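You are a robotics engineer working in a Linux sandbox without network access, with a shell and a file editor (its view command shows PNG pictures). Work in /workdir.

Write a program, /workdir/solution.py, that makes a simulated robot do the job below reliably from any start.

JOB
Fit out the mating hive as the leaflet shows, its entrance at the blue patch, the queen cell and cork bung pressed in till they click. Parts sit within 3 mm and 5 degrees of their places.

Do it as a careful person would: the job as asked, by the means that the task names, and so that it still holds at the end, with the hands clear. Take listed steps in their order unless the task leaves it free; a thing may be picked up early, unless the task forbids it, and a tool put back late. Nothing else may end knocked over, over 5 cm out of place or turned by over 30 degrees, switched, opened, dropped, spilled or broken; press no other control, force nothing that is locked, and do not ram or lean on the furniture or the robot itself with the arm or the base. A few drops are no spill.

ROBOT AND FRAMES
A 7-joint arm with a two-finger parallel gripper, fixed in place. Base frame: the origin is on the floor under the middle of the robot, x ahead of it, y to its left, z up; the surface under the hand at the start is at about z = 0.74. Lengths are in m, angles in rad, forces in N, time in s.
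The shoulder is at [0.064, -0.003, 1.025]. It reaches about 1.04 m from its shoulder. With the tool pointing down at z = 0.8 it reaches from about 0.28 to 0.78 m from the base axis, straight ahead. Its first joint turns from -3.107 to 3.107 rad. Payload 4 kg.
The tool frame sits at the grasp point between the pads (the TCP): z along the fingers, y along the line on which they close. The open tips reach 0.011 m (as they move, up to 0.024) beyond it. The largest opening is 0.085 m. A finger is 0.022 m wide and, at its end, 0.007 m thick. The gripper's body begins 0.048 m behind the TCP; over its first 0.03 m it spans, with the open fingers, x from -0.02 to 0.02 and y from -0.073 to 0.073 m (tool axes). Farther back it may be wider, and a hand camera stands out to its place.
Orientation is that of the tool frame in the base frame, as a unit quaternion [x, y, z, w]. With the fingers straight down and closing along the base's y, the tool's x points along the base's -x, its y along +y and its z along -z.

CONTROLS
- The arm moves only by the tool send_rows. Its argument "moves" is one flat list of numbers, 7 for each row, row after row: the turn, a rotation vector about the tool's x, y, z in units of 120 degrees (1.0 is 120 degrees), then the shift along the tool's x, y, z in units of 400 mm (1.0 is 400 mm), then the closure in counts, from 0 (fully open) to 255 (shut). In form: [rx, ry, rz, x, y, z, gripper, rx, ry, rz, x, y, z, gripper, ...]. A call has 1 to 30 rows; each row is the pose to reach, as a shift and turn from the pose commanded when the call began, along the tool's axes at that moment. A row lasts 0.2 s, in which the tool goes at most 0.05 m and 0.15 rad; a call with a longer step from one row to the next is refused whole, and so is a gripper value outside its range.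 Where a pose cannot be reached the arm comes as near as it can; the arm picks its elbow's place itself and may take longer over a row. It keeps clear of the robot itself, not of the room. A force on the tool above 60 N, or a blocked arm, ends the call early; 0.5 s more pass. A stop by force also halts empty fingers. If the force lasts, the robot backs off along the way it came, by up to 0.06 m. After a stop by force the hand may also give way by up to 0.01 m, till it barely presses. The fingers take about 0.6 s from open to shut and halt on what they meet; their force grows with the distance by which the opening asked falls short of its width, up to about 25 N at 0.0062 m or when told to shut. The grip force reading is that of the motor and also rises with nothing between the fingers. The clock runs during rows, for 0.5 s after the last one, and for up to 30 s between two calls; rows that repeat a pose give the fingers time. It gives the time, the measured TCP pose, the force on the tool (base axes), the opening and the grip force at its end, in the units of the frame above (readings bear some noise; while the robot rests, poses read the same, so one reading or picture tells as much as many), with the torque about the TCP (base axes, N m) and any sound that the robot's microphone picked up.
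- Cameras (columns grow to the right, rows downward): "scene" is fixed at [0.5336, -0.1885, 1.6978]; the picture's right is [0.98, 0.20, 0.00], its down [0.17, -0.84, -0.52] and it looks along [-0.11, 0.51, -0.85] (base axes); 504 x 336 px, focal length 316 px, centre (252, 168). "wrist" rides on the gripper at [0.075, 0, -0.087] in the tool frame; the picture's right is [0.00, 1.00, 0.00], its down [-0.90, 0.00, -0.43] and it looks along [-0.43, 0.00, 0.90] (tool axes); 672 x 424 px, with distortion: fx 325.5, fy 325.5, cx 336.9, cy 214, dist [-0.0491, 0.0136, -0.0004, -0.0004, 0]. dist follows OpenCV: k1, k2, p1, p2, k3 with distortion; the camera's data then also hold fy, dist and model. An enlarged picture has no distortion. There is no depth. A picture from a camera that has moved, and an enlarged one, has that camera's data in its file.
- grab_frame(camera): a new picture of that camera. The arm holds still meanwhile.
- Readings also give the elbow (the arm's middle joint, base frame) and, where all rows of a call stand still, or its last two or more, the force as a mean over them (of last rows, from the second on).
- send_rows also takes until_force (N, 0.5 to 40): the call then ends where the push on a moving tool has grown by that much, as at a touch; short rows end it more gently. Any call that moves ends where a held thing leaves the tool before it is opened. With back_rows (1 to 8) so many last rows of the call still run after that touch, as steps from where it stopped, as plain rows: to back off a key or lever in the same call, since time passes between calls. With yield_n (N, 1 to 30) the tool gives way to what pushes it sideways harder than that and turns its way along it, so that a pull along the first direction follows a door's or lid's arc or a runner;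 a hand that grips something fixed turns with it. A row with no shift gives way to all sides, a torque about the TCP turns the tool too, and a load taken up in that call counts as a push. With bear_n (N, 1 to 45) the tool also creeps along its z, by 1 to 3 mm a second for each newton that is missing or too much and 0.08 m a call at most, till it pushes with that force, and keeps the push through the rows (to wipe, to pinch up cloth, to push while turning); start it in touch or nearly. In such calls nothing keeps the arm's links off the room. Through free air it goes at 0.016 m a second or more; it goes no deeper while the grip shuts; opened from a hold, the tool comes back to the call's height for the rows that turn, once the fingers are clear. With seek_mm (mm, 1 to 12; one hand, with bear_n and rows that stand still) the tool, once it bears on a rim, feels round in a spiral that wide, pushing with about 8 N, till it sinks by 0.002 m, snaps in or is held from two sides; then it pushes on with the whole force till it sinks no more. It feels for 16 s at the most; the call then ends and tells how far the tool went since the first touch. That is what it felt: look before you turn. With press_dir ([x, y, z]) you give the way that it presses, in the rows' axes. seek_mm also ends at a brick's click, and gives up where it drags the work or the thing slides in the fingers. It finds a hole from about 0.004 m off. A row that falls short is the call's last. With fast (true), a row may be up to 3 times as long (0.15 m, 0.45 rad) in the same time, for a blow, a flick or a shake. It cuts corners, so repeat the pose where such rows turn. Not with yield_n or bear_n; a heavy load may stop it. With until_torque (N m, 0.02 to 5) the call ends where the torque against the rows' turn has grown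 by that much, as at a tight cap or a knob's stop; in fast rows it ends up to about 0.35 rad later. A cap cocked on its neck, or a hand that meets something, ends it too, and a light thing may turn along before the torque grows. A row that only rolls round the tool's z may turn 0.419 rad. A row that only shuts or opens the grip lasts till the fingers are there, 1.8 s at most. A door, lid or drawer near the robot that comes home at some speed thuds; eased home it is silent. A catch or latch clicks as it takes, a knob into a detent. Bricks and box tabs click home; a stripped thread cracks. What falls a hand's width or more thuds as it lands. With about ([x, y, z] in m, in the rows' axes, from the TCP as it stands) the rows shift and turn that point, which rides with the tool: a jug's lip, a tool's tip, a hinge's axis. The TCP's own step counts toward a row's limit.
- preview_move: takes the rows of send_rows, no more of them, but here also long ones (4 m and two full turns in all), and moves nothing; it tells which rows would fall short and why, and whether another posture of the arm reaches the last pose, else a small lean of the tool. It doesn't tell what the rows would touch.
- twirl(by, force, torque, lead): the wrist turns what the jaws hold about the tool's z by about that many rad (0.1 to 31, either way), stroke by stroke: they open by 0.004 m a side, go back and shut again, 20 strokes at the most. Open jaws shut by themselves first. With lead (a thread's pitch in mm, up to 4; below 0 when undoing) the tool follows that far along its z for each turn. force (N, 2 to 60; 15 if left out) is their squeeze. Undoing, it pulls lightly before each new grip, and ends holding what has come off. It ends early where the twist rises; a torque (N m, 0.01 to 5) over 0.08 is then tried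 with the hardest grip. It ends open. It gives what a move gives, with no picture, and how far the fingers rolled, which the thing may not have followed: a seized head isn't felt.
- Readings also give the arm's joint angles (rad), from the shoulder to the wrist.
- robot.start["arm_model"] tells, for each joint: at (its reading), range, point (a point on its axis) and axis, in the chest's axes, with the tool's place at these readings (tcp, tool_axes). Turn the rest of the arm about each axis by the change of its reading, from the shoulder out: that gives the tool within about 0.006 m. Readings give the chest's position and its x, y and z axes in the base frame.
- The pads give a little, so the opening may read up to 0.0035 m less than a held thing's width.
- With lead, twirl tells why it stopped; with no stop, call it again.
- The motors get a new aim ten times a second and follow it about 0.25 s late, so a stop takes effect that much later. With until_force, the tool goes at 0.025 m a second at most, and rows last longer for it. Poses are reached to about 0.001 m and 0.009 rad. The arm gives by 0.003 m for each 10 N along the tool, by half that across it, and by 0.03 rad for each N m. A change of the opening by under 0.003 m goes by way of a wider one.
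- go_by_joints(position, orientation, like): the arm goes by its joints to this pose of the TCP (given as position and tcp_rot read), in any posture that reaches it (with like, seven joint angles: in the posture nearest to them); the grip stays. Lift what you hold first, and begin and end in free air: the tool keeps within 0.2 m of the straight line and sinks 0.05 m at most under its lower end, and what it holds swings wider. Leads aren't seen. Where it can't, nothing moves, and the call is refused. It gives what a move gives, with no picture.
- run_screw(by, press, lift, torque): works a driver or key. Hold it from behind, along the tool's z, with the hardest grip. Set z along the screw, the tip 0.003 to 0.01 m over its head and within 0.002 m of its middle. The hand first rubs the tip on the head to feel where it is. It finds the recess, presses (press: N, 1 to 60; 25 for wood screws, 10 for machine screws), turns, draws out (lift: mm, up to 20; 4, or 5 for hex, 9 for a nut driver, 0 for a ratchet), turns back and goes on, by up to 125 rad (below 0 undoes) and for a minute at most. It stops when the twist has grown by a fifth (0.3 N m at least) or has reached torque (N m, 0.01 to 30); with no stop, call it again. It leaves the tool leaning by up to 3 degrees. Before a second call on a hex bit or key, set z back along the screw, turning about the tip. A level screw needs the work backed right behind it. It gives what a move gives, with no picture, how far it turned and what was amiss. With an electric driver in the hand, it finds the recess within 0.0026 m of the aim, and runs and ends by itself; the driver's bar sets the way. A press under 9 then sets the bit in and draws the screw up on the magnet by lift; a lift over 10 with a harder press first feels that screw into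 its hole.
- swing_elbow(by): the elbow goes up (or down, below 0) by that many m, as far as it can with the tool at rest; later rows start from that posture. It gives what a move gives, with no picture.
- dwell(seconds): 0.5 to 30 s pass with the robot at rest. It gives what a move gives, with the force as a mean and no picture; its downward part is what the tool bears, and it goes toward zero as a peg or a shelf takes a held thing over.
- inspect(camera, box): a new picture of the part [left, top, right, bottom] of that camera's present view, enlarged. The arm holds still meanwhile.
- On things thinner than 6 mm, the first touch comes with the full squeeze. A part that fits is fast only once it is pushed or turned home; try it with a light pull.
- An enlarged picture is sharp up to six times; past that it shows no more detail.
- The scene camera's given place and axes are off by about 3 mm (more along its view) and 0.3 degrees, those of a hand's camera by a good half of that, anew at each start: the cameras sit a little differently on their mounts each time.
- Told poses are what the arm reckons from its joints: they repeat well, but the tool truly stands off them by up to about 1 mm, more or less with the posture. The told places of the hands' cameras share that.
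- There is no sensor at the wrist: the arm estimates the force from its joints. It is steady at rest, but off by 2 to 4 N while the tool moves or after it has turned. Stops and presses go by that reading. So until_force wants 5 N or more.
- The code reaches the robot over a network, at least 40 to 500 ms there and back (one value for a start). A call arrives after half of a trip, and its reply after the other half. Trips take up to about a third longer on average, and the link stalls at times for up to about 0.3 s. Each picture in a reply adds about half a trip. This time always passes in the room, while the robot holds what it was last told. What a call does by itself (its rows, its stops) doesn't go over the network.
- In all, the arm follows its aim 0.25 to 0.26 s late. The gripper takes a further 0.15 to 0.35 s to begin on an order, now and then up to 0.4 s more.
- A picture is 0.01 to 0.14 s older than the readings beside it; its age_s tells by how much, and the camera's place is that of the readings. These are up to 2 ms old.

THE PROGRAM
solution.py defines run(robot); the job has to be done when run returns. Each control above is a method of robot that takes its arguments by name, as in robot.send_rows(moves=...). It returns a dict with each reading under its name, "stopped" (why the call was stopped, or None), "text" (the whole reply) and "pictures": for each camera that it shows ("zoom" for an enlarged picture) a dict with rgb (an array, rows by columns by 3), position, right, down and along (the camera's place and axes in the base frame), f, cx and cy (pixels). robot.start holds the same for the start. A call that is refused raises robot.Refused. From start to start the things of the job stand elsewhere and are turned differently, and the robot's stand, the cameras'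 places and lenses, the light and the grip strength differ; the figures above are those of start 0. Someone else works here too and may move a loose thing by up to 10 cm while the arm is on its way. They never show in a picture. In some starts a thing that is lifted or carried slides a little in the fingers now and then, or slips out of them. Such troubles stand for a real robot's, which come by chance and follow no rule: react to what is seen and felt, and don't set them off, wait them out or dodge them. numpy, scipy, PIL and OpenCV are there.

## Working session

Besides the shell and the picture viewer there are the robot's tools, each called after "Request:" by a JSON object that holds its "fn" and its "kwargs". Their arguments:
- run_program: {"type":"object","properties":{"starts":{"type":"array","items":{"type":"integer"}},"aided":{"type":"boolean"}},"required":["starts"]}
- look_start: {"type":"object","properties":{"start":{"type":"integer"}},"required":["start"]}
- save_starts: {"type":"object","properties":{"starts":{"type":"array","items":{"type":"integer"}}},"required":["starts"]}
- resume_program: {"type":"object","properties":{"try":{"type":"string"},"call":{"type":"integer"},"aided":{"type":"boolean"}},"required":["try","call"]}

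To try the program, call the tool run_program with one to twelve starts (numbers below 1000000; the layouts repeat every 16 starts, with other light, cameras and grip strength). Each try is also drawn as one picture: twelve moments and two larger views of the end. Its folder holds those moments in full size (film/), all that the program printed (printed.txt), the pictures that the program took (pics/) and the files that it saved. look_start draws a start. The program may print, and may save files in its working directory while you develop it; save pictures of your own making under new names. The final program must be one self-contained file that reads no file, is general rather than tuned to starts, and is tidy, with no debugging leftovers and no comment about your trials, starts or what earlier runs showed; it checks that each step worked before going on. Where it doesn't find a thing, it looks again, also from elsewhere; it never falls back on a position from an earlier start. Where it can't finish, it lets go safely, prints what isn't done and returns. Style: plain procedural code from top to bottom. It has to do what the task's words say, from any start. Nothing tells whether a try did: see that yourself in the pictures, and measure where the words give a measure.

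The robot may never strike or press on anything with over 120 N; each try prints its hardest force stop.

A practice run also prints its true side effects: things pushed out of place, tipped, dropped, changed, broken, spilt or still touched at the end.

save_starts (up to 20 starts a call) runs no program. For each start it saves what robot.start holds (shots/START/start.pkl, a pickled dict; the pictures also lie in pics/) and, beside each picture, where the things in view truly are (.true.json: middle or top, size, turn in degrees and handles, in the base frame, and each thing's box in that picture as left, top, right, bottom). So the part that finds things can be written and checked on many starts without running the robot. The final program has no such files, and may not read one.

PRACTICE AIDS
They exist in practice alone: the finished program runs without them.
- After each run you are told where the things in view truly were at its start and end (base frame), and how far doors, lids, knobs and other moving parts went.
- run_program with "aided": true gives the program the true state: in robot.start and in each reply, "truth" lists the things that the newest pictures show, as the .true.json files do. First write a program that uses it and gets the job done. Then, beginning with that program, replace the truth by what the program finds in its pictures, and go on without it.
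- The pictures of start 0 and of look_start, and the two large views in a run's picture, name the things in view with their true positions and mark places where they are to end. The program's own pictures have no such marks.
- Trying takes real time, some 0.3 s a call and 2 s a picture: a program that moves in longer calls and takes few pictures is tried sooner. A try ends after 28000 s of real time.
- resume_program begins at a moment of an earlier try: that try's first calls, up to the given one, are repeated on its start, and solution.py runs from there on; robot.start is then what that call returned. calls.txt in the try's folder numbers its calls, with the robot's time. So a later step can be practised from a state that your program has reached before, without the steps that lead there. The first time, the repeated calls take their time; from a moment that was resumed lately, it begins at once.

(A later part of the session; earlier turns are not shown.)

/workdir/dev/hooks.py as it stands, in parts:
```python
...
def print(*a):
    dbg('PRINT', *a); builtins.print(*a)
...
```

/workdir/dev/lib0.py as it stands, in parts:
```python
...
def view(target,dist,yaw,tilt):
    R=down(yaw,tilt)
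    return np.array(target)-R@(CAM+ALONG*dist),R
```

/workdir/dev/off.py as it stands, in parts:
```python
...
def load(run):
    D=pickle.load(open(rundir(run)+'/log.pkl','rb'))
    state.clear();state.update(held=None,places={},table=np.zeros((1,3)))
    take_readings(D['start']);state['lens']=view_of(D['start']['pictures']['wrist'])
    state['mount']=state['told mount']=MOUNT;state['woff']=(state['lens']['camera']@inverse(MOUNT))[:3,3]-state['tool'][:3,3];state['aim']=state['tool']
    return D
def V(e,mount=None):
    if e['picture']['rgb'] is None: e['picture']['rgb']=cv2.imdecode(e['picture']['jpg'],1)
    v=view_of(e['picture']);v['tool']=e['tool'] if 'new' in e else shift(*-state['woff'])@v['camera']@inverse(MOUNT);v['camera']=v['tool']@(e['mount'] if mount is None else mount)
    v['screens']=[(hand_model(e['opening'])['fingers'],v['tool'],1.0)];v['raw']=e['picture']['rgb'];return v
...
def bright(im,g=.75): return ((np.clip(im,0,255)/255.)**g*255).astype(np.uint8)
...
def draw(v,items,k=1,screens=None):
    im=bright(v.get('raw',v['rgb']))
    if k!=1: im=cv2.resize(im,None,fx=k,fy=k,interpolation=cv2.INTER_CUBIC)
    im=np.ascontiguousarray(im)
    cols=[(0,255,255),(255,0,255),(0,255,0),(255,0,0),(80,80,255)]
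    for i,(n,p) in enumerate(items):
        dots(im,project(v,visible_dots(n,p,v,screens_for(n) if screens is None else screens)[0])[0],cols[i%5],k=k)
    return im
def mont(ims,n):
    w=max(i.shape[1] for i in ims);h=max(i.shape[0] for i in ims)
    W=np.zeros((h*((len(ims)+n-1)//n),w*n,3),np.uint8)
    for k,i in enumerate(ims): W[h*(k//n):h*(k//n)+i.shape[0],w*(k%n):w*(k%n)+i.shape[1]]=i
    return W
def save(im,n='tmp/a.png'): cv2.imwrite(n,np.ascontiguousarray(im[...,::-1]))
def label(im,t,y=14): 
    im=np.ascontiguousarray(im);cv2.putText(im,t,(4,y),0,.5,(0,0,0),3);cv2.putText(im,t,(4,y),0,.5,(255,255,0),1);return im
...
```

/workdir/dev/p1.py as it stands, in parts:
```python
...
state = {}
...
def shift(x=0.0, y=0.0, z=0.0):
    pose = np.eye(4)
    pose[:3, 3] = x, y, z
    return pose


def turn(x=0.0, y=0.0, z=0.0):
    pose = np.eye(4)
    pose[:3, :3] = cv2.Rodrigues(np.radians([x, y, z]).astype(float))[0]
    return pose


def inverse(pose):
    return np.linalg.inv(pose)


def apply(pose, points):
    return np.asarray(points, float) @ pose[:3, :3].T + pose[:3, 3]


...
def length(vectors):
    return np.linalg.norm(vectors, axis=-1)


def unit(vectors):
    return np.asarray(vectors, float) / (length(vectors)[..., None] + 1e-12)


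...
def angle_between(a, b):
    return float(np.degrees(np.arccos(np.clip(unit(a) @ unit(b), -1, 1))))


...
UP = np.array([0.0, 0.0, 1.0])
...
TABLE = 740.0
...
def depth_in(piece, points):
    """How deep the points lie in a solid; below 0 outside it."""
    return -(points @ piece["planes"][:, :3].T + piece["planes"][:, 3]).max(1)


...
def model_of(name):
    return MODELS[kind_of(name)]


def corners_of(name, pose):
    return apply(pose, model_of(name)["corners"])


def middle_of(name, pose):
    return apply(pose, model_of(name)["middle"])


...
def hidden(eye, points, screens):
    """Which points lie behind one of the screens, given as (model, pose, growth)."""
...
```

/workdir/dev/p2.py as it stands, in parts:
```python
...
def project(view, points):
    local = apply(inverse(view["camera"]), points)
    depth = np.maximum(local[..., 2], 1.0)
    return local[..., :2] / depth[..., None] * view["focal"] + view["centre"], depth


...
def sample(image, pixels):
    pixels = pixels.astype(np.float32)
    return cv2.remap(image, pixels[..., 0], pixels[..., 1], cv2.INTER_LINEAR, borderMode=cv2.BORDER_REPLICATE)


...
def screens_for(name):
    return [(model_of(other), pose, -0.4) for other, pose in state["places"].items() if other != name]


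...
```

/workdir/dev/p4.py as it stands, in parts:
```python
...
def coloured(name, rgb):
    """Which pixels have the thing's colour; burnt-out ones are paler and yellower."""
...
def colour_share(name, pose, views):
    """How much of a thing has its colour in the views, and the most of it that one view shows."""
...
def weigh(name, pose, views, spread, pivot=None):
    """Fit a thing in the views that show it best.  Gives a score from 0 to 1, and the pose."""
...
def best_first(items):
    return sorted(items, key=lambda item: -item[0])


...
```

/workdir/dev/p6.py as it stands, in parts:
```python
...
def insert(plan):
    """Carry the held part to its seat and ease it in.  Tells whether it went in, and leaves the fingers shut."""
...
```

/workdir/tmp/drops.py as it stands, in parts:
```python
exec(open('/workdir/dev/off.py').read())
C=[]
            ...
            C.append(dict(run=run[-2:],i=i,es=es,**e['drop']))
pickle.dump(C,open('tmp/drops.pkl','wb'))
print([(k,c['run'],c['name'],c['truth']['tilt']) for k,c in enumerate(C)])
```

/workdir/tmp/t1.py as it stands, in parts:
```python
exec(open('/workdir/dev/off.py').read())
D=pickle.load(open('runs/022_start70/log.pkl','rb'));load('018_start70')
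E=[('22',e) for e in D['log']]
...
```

View /workdir/tmp/a.png

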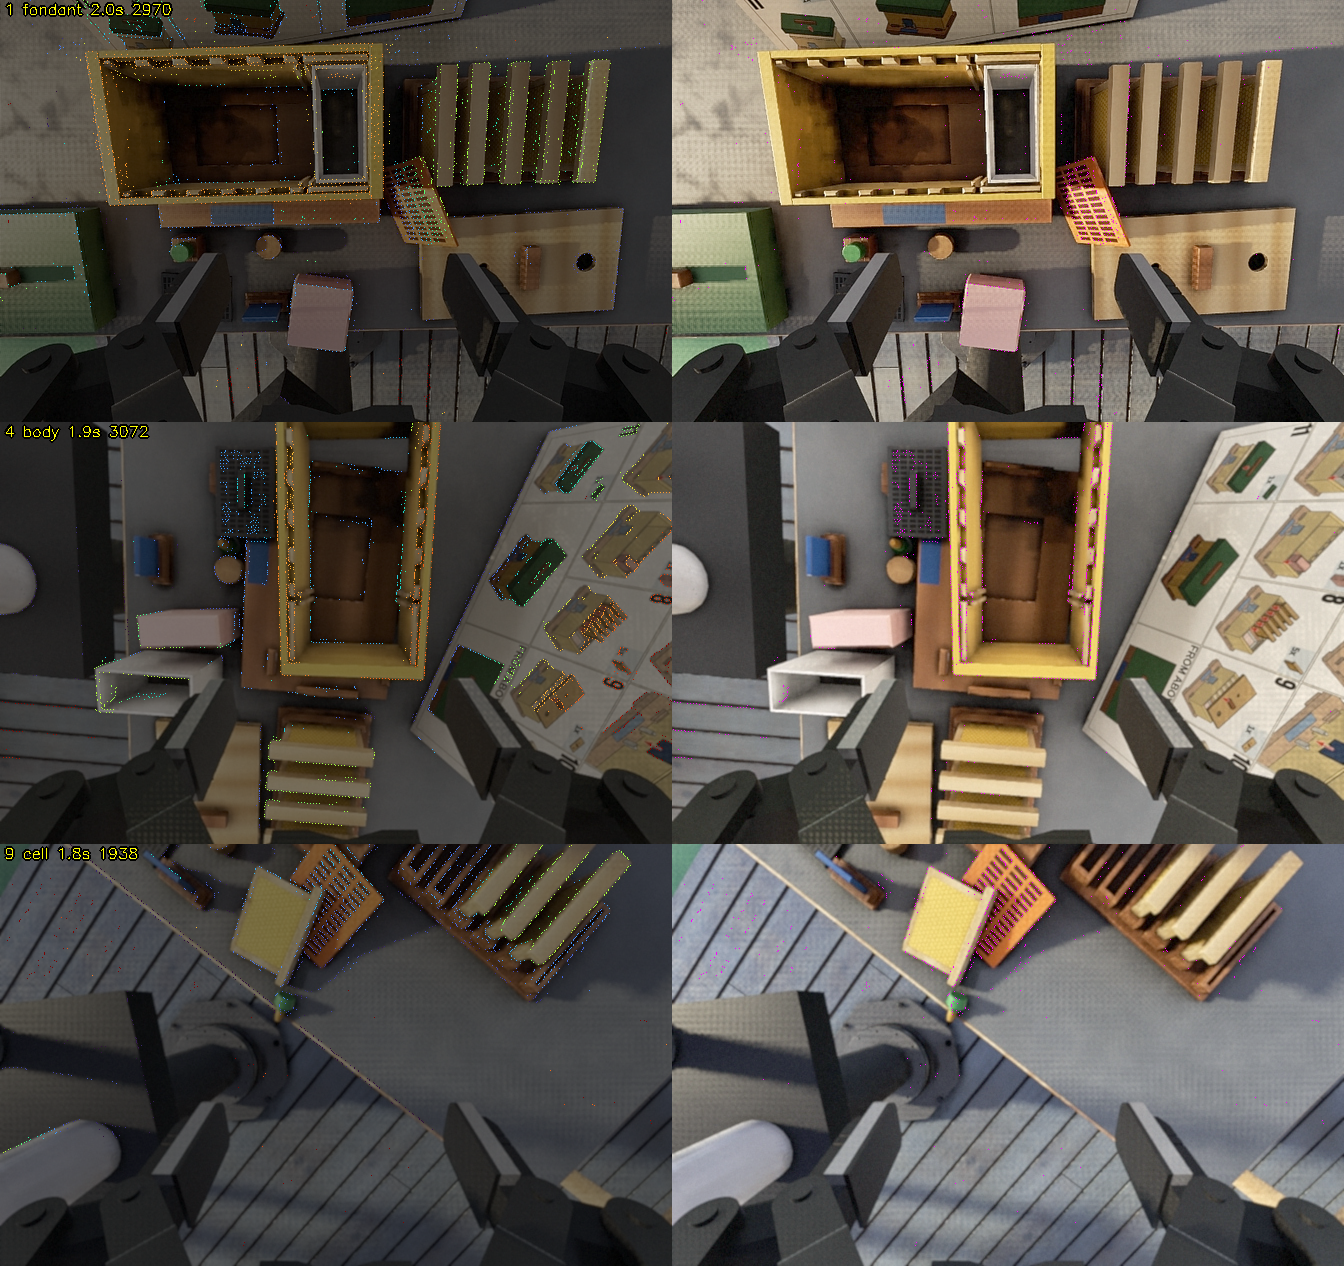

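```bash
cd /workdir && export OMP_NUM_THREADS=1 OPENBLAS_NUM_THREADS=1; cat > tmp/cl.py <<'E'
def edge_cloud(name, views):
    """Points in space on edges of a thing's colour that belong to no known thing, from views side by side."""
    first, eye, heights = views[0], views[0]["camera"][:3, 3], np.arange(TABLE - 20, TABLE + 250, 2.0)
    images = [np.log(view["rgb"] + 25) for view in views]
    dx, dy = (cv2.Scharr(images[0], -1, *order, scale=30).astype(np.int16) for order in ((1, 0), (0, 1)))
    tinted = cv2.dilate(cv2.erode(coloured(name, first["rgb"]).astype(np.uint8), np.ones((2, 2))), np.ones((7, 7)))
    pixels = np.argwhere(cv2.Canny(dx, dy, 14, 26, L2gradient=True) & tinted)[:, ::-1]
    pixels = pixels[::len(pixels) // 25000 + 1]
    if not len(pixels):
        return np.zeros((0, 3))
    rays = np.c_[(pixels - first["centre"]) / first["focal"], np.ones(len(pixels))] @ first["camera"][:3, :3].T
    layers = eye + rays * ((heights[:, None] - eye[2]) / np.minimum(rays[:, 2], -0.05))[..., None]
    across = unit(np.stack([dx, dy], -1)[pixels[:, 1], pixels[:, 0], np.hypot(dx, dy).argmax(2)[pixels[:, 1], pixels[:, 0]]])
    patch = np.stack([a * across + b * across[:, ::-1] * (1, -1) for b in (-2, 0, 2) for a in (-3, -1, 1, 3)], 1)
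    def rises(image, at):
        return np.diff(sample(image, at[:, None] + patch).reshape(-1, 3, 4, 3), axis=2).reshape(-1, 27)
    wanted, costs = rises(images[0], pixels), []
    for layer in layers:
        misfits = np.sort([length(rises(image, project(view, layer)[0]) - wanted) for view, image in zip(views[1:], images[1:])], 0) / length(wanted)
        costs.append(misfits.clip(0, 1).mean(0))
    costs, each = np.array(costs), np.arange(len(pixels))
    best = costs.argmin(0)
    rival = np.where(abs(np.arange(len(heights))[:, None] - best) > 12, costs, np.inf).min(0)
    points = layers[best, each][(costs[best, each] < 0.8 * rival) & (costs[best, each] < 0.55)]
    points = points[~hidden(eye, points, [(shape, pose, 3.0) for shape, pose, _ in first["screens"]])]
    return points
E
cat > tmp/t3.py <<'E'
exec(open('/workdir/dev/off.py').read());exec(open('tmp/cl.py').read())
C=pickle.load(open('tmp/drops.pkl','rb'));load('018_start70');ims=[]
for k in eval(sys.argv[1]):
    c=C[k];vs=[V(e) for e in c['es'][:5]];state['places']={n:p for n,p in c['es'][0]['places'].items() if not n.startswith('block ')}
    t0=time.time();P=edge_cloud(c['name'],vs);t=time.time()-t0
    known=P[:,2]<TABLE+5
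    for n,p in state['places'].items():
        for s in model_of(n)['solids']: known|=depth_in(s,apply(inverse(p),P))>-4
    P=P[~known];px=project(vs[0],P)[0].round().astype(int)
    im=(bright(vs[0]['raw'])*.7).astype(np.uint8)
    if len(P): im[px[:,1],px[:,0]]=cv2.applyColorMap(((P[:,2]-720)*1.2).clip(0,255).astype(np.uint8)[:,None],cv2.COLORMAP_HSV)[:,0,::-1]
    m=project(vs[0],np.array(c['truth']['centre'])*1000)[0].astype(int).clip((110,105),(562,319))
    ims+=[label(cv2.resize(im[m[1]-105:m[1]+105,m[0]-110:m[0]+110],None,fx=1.5,fy=1.5,interpolation=0),'%d %s %.1fs %d'%(k,c['name'],t,len(P)))]
save(mont(ims,4))
E
python3 tmp/t3.py "[1,2,6,8,12,13,15,19,26,27,28,32]"
```

```text
(no output)
```

View /workdir/tmp/a.png

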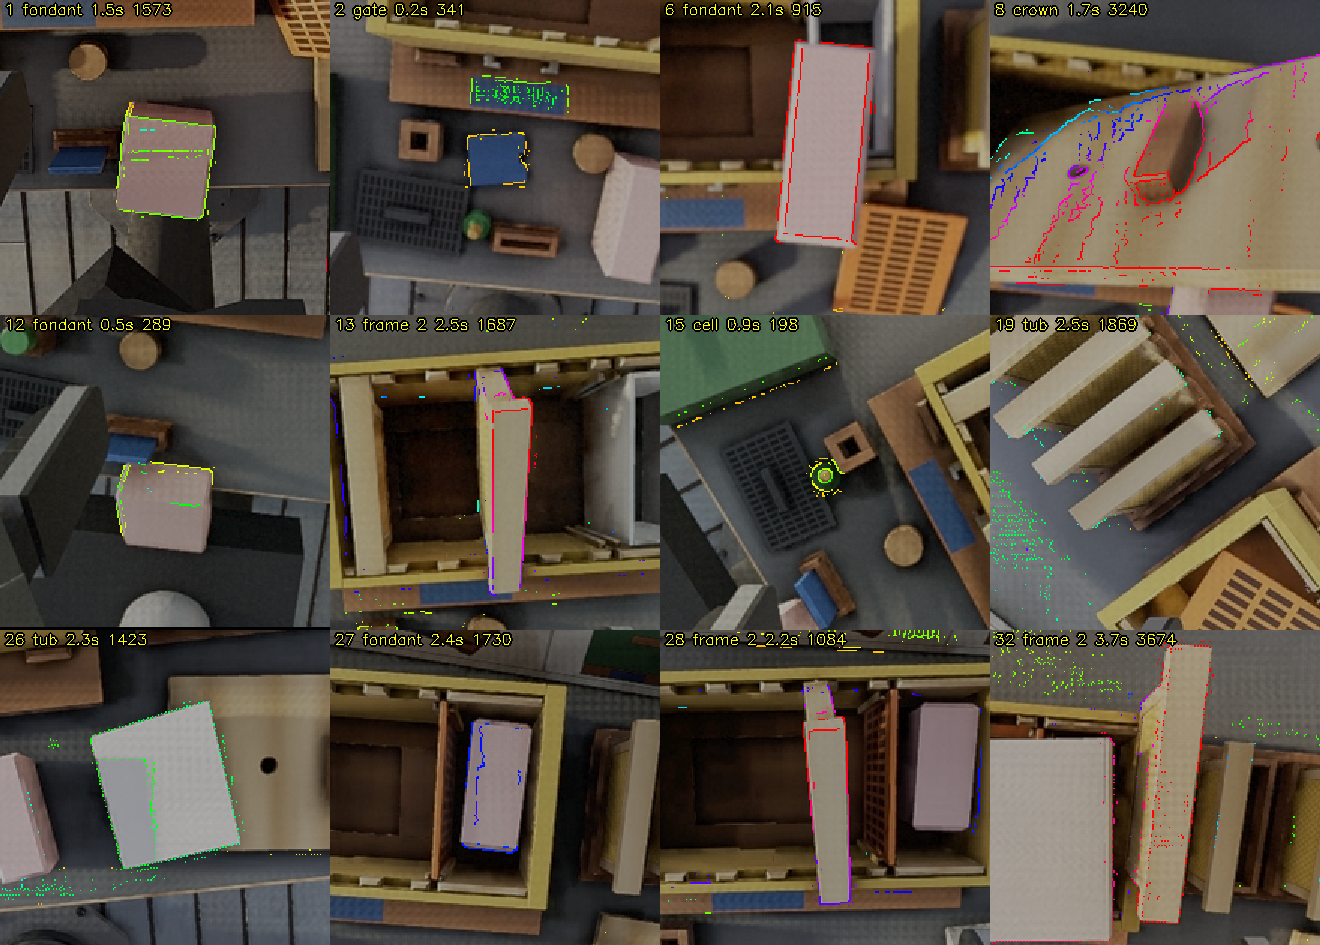

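```bash
cd /workdir && export OMP_NUM_THREADS=1 OPENBLAS_NUM_THREADS=1; cat > tmp/cl.py <<'E'
from scipy.spatial import KDTree
def depth_in_things(points, skip=None):
    """How deep each point lies in the table or a known thing; below 0 outside them all."""
    return np.max([TABLE - points[:, 2]] + [depth_in(piece, apply(inverse(pose), points)) for name, pose in state["places"].items()
                                            if name != skip for piece in model_of(name)["solids"]], 0)


def edge_cloud(name, views):
    """Points in space on edges of a thing's colour that belong to no known thing, from views side by side."""
    first, eye, heights = views[0], views[0]["camera"][:3, 3], np.arange(TABLE - 20, TABLE + 250, 2.0)
    images = [np.log(cv2.GaussianBlur(view["rgb"], (0, 0), 0.8) + 25) for view in views]
    slopes = np.stack([cv2.Scharr(images[0], -1, *order, scale=30) for order in ((1, 0), (0, 1))])
    tinted = cv2.dilate(cv2.erode(coloured(name, first["rgb"]).astype(np.uint8), np.ones((2, 2))), np.ones((7, 7)))
    pixels = np.argwhere(cv2.Canny(*slopes.astype(np.int16), 14, 36, L2gradient=True) & tinted)[:, ::-1]
    pixels = pixels[::len(pixels) // 15000 + 1]
    if not len(pixels):
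        return np.zeros((0, 3))
    slopes = slopes[:, pixels[:, 1], pixels[:, 0]].T
    each = np.arange(len(pixels))
    across = unit(slopes[length(slopes).argmax(0), each])
    patch = np.stack([a * across + b * across[:, ::-1] * (1, -1) for b in (-3, 0, 3) for a in (-4, -1.3, 1.3, 4)], 1)

    def rises(image, spots):
        return np.diff(sample(image, spots[:, None] + patch).reshape(-1, 3, 4, 3), axis=2).reshape(-1, 27)

    rays = np.c_[(pixels - first["centre"]) / first["focal"], np.ones(len(pixels))] @ first["camera"][:3, :3].T
    layers = eye + rays * ((heights[heights < eye[2] - 90, None] - eye[2]) / np.minimum(rays[:, 2], -0.05))[..., None]
    wanted = rises(images[0], pixels)
    costs = np.array([np.mean([(length(rises(image, project(view, layer)[0]) - wanted) / (length(wanted) + 1e-6)).clip(0, 1)
                               for view, image in zip(views[1:], images[1:])], 0) for layer in layers])
    best = costs.argmin(0)
    rival = np.where(abs(np.arange(len(layers))[:, None] - best) > 12, costs, np.inf).min(0)
    points = layers[best, each][costs[best, each] < np.minimum(0.8 * rival, 0.55)]
    points = points[depth_in_things(points, name) < -3]
    return points[~hidden(eye, points, [(shape, pose, 3.0) for shape, pose, _ in first["screens"]] + screens_for(name))]


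def sunk(name, pose):
    """How deep a thing at a pose would lie in the table or in other things."""
    return np.percentile(depth_in_things(apply(pose, model_of(name)["filling"]), name), 97)


def cloud_guesses(name, views, near, reach):
    """Poses in any attitude that lay a thing's edges on its edge cloud within reach of a point, the likeliest first."""
    shape, dice, cloud = model_of(name), np.random.default_rng(0), edge_cloud(name, views)
    cloud = cloud[length(cloud[:, :2] - near[:2]) < reach + shape["size"] / 2]
    step = 1 + shape["size"] / 100
    cloud = cloud[np.unique((cloud / step).round(), axis=0, return_index=True)[1]]
    cloud = dice.permutation(cloud[KDTree(cloud).query(cloud, 5)[0][:, -1] < 4 * step])[:350]
    if len(cloud) < 12:
        return []
    thickness = (shape["high"] - shape["low"]).min()
    targets = np.r_[np.insert(shape["dots"][0], 3, 0, 1), np.insert(shape["filling"], 3, thickness / 2, 1)]
    origin, count = shape["middle"] - 0.8 * shape["size"], int(1.6 * shape["size"] / step)
    grid = origin + step * np.indices((count,) * 3).reshape(3, -1).T
    nearest = targets[KDTree(targets).query(np.insert(grid, 3, 0, 1), eps=0.2)[1]].astype(np.float32)
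    turns = Rotation.random(1200, dice).as_matrix().astype(np.float32)
    close = length(dice.choice(cloud, 1200)[:, None] - cloud) < 0.6 * shape["size"]
    centres = (close @ cloud / close.sum(1)[:, None])[:, None].astype(np.float32)
    anchors = (shape["middle"] + dice.choice(shape["dots"][0], 1200))[:, None].astype(np.float32) / 2
    cloud = cloud.astype(np.float32)
    for blur in np.geomspace(shape["size"] / 5, 1.3 * step, 36).tolist():
        local = (cloud - centres) @ turns + anchors
        cells = ((local - origin.astype(np.float32)) / step + 0.5).astype(np.int32).clip(0, count - 1)
        mates = nearest[(cells[..., 0] * count + cells[..., 1]) * count + cells[..., 2]]
        weights = np.exp(-(((mates[..., :3] - local) ** 2).sum(2) + mates[..., 3] ** 2) / (2 * blur ** 2))[:, None] + 1e-9
        total = weights.sum(2, keepdims=True)
        centres, anchors = weights @ cloud / total, weights @ mates[..., :3] / total
        left, _, right = np.linalg.svd((cloud - centres).transpose(0, 2, 1) * weights @ (mates[..., :3] - anchors))
        left[:, :, 2] *= np.linalg.det(left @ right)[:, None]
        turns = left @ right
    found = []
    for k in np.argsort(-total.ravel())[:150]:
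        pose = shift(*centres[k, 0]) @ turn(*Rotation.from_matrix(turns[k]).as_rotvec(degrees=True)) @ shift(*-anchors[k, 0])
        shown = ~hidden(views[0]["camera"][:3, 3], cloud, [(shape, pose, -1.5 * step)])
        found.append((weights[k, 0] @ shown * colour_share(name, pose, views[:1])[0] * (sunk(name, pose) < 3 * step), pose))
    return distinct(name, best_first(found), 8)


def distinct(name, found, count):
    """The first few of the scored poses that differ from each other."""
    chosen = []
    for score, pose in found:
        gaps = [length(corners_of(name, pose)[:, None] - corners_of(name, other)).min(1).max() for _, other in chosen]
        if len(chosen) < count and score > 0 and min(gaps, default=99) > 4 + model_of(name)["size"] / 25:
            chosen.append((score, pose))
    return chosen
E
cat > tmp/t4.py <<'E'
exec(open('/workdir/dev/off.py').read());exec(open('tmp/cl.py').read())
C=pickle.load(open('tmp/drops.pkl','rb'));load('018_start70');ims=[];solved={}
for k in eval(sys.argv[1]):
    c=C[k];n=c['name'];vs=[V(e) for e in c['es'][:5]];state['places']={n:p for n,p in c['es'][0]['places'].items() if not n.startswith('block ')}
    state['places'].update(solved.get(c['run'],{}));state['places'].pop(n,None)
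    if n in('grille','body'): state['places'].pop('body',None)
    tc=np.array(c['truth']['centre'])*1000
    t0=time.time();G=cloud_guesses(n,vs,middle_of(n,c['pose']),170);t=time.time()-t0
    a=np.degrees(6/model_of(n)['size'])
    F=best_first([(*weigh(n,p,vs,(2,2,3,a,a,a)),j,g) for j,(g,p) in enumerate(G)])
    print(k,n,'tilt',c['truth']['tilt'],'%.0fs'%t,' | '.join('%.2f #%d g%.0f d%.0f t%.0f'%(s,j,g,length(middle_of(n,p)-tc),angle_between(p[:3,2],UP)) for s,p,j,g in F[:3]),flush=True)
    if F and length(middle_of(n,F[0][1])-tc)<15: solved.setdefault(c['run'],{})[n]=F[0][1]
    im=draw(vs[0],[(n,F[0][1])] if F else [],k=1.5);m=(project(vs[0],tc)[0].clip((110,105),(562,319))*1.5).astype(int)
    ims+=[label(im[m[1]-157:m[1]+157,m[0]-165:m[0]+165],'%d %s'%(k,n))]
save(mont(ims,4),sys.argv[2] if len(sys.argv)>2 else 'tmp/a.png')
E
python3 tmp/t4.py "range(0,17)" tmp/a.png > tmp/o1.txt & python3 tmp/t4.py "range(17,35)" tmp/b.png > tmp/o2.txt; wait; cat tmp/o1.txt tmp/o2.txt
```

```text
0 excluder tilt 27 7s 0.41 #3 g63 d5 t26 | 0.37 #1 g67 d9 t88 | 0.35 #7 g62 d18 t25
1 fondant tilt 90 4s 0.67 #1 g71 d2 t90 | 0.30 #3 g58 d10 t92 | 0.24 #0 g74 d12 t117
2 gate tilt 90 3s 0.82 #0 g79 d4 t91 | 0.78 #1 g78 d5 t88
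3 grille tilt 4 6s 0.57 #5 g43 d24 t176 | 0.45 #3 g44 d21 t6 | 0.41 #6 g43 d14 t6
4 body tilt 4 6s 0.58 #0 g218 d1 t4 | 0.46 #4 g157 d23 t4 | 0.39 #2 g191 d11 t176
5 excluder tilt 87 4s 0.56 #0 g112 d15 t92 | 0.52 #4 g105 d14 t93 | 0.49 #6 g102 d22 t73
6 fondant tilt 11 4s 0.85 #3 g82 d2 t169 | 0.78 #0 g109 d2 t11 | 0.64 #1 g89 d9 t80
7 frame 2 tilt 86 4s 0.62 #1 g107 d1 t85 | 0.60 #4 g82 d1 t85 | 0.58 #3 g91 d2 t87
8 crown tilt 58 4s 0.64 #1 g104 d1 t58 | 0.61 #2 g93 d1 t59 | 0.59 #0 g106 d2 t58
9 cell tilt 68 2s 0.30 #0 g39 d14 t140 | 0.23 #1 g39 d12 t109
10 gate tilt 90 2s 0.55 #0 g26 d1 t88 | 0.54 #5 g22 d4 t101 | 0.53 #2 g23 d4 t80
11 excluder tilt 90 5s 0.88 #3 g113 d2 t91 | 0.78 #0 g120 d2 t89 | 0.62 #7 g110 d12 t90
12 fondant tilt 90 2s 0.36 #1 g21 d47 t97 | 0.35 #0 g22 d79 t87 | 0.35 #3 g19 d48 t94
13 frame 2 tilt 33 5s 0.66 #2 g53 d5 t34 | 0.66 #0 g73 d5 t33 | 0.63 #1 g56 d5 t31
14 crown tilt 10 7s 0.80 #0 g83 d2 t10 | 0.68 #1 g72 d2 t10 | 0.51 #3 g55 d19 t10
15 cell tilt 165 3s 0.31 #1 g18 d11 t136 | 0.30 #0 g21 d7 t163 | 0.29 #6 g6 d11 t51
16 gate tilt 90 2s 0.66 #0 g68 d5 t91
17 gate tilt 90 2s 0.70 #0 g81 d4 t85
18 excluder tilt 92 4s 0.52 #4 g111 d2 t91 | 0.52 #0 g119 d2 t89 | 0.41 #3 g114 d7 t96
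19 tub tilt 90 4s 0.34 #2 g28 d957 t89 | 0.30 #4 g27 d994 t120 | 0.29 #0 g31 d960 t100
20 frame 1 tilt 99 5s 0.18 #0 g17 d851 t166 | 0.11 #4 g12 d818 t88 | 0.10 #3 g12 d808 t88
21 cell tilt 180 0s 
22 bung tilt 0 3s 0.41 #3 g41 d8 t31 | 0.40 #2 g41 d4 t18 | 0.40 #4 g39 d10 t160
23 roof tilt 0 3s 0.90 #0 g189 d3 t1 | 0.66 #1 g134 d35 t1 | 0.65 #2 g117 d49 t1
24 grille tilt 11 4s 0.39 #0 g49 d7 t17 | 0.38 #6 g43 d7 t16 | 0.37 #1 g48 d24 t5
25 body tilt 1 6s 0.46 #0 g200 d2 t1 | 0.38 #3 g161 d2 t179 | 0.38 #4 g150 d16 t1
26 tub tilt 78 6s 0.90 #0 g64 d1 t80 | 0.58 #3 g39 d12 t85 | 0.45 #4 g38 d20 t102
27 fondant tilt 90 3s 0.81 #0 g106 d10 t178 | 0.79 #1 g102 d2 t92 | 0.66 #2 g96 d10 t1
28 frame 2 tilt 33 5s 0.73 #1 g91 d4 t34 | 0.72 #0 g104 d1 t33 | 0.56 #2 g74 d7 t38
29 frame 4 tilt 0 5s 0.39 #2 g28 d26 t136 | 0.34 #0 g47 d14 t21 | 0.30 #1 g39 d19 t31
30 tub tilt 0 4s 0.69 #1 g41 d1 t0 | 0.28 #5 g40 d267 t20 | 0.20 #2 g41 d263 t23
31 fondant tilt 90 3s 0.58 #0 g65 d154 t90 | 0.55 #1 g62 d140 t91 | 0.49 #2 g59 d147 t87
32 frame 2 tilt 0 6s 0.29 #2 g47 d236 t165 | 0.27 #3 g44 d262 t90 | 0.22 #5 g43 d258 t85
33 frame 4 tilt 94 5s 0.64 #0 g57 d371 t1 | 0.63 #5 g46 d12 t87 | 0.60 #2 g52 d4 t97
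34 gate tilt 90 1s 0.85 #1 g53 d3 t97 | 0.82 #2 g53 d4 t93 | 0.82 #0 g59 d2 t92
```

```bash
cd /workdir && ls dev tmp && wc -l dev/p*.py
```

```text
dev:
e1.py
e10.py
e11.py
e2.py
e3.py
e4.py
e5.py
e6.py
e7.py
e8.py
e9.py
hooks.py
lib0.py
meas.py
mk.sh
off.py
p1.py
p2.py
p3.py
p4.py
p5.py
p6.py
st.py

tmp:
a.png
all.png
b.png
b1.py
bench.py
bodypar.pkl
bundle.py
cal.pkl
cal2.pkl
cal3.pkl
cl.py
coll.py
crop.py
d1.py
drops.pkl
drops.py
e.py
ed.py
final.py
floorpar.pkl
ih.pkl
inhand.py
lay.pkl
lay.py
log.sh
m.py
mont.py
moves.py
o.txt
o1
o1.txt
o2
o2.txt
plan.py
plan_before.txt
pm.py
res.py
show.py
sl.py
srch.py
stats.py
t.py
t1.py
t2.py
t3.py
t4.py
v1.py
v2.py
  385 dev/p1.py
  204 dev/p2.py
  217 dev/p3.py
  286 dev/p4.py
  190 dev/p5.py
  323 dev/p6.py
 1605 total
```

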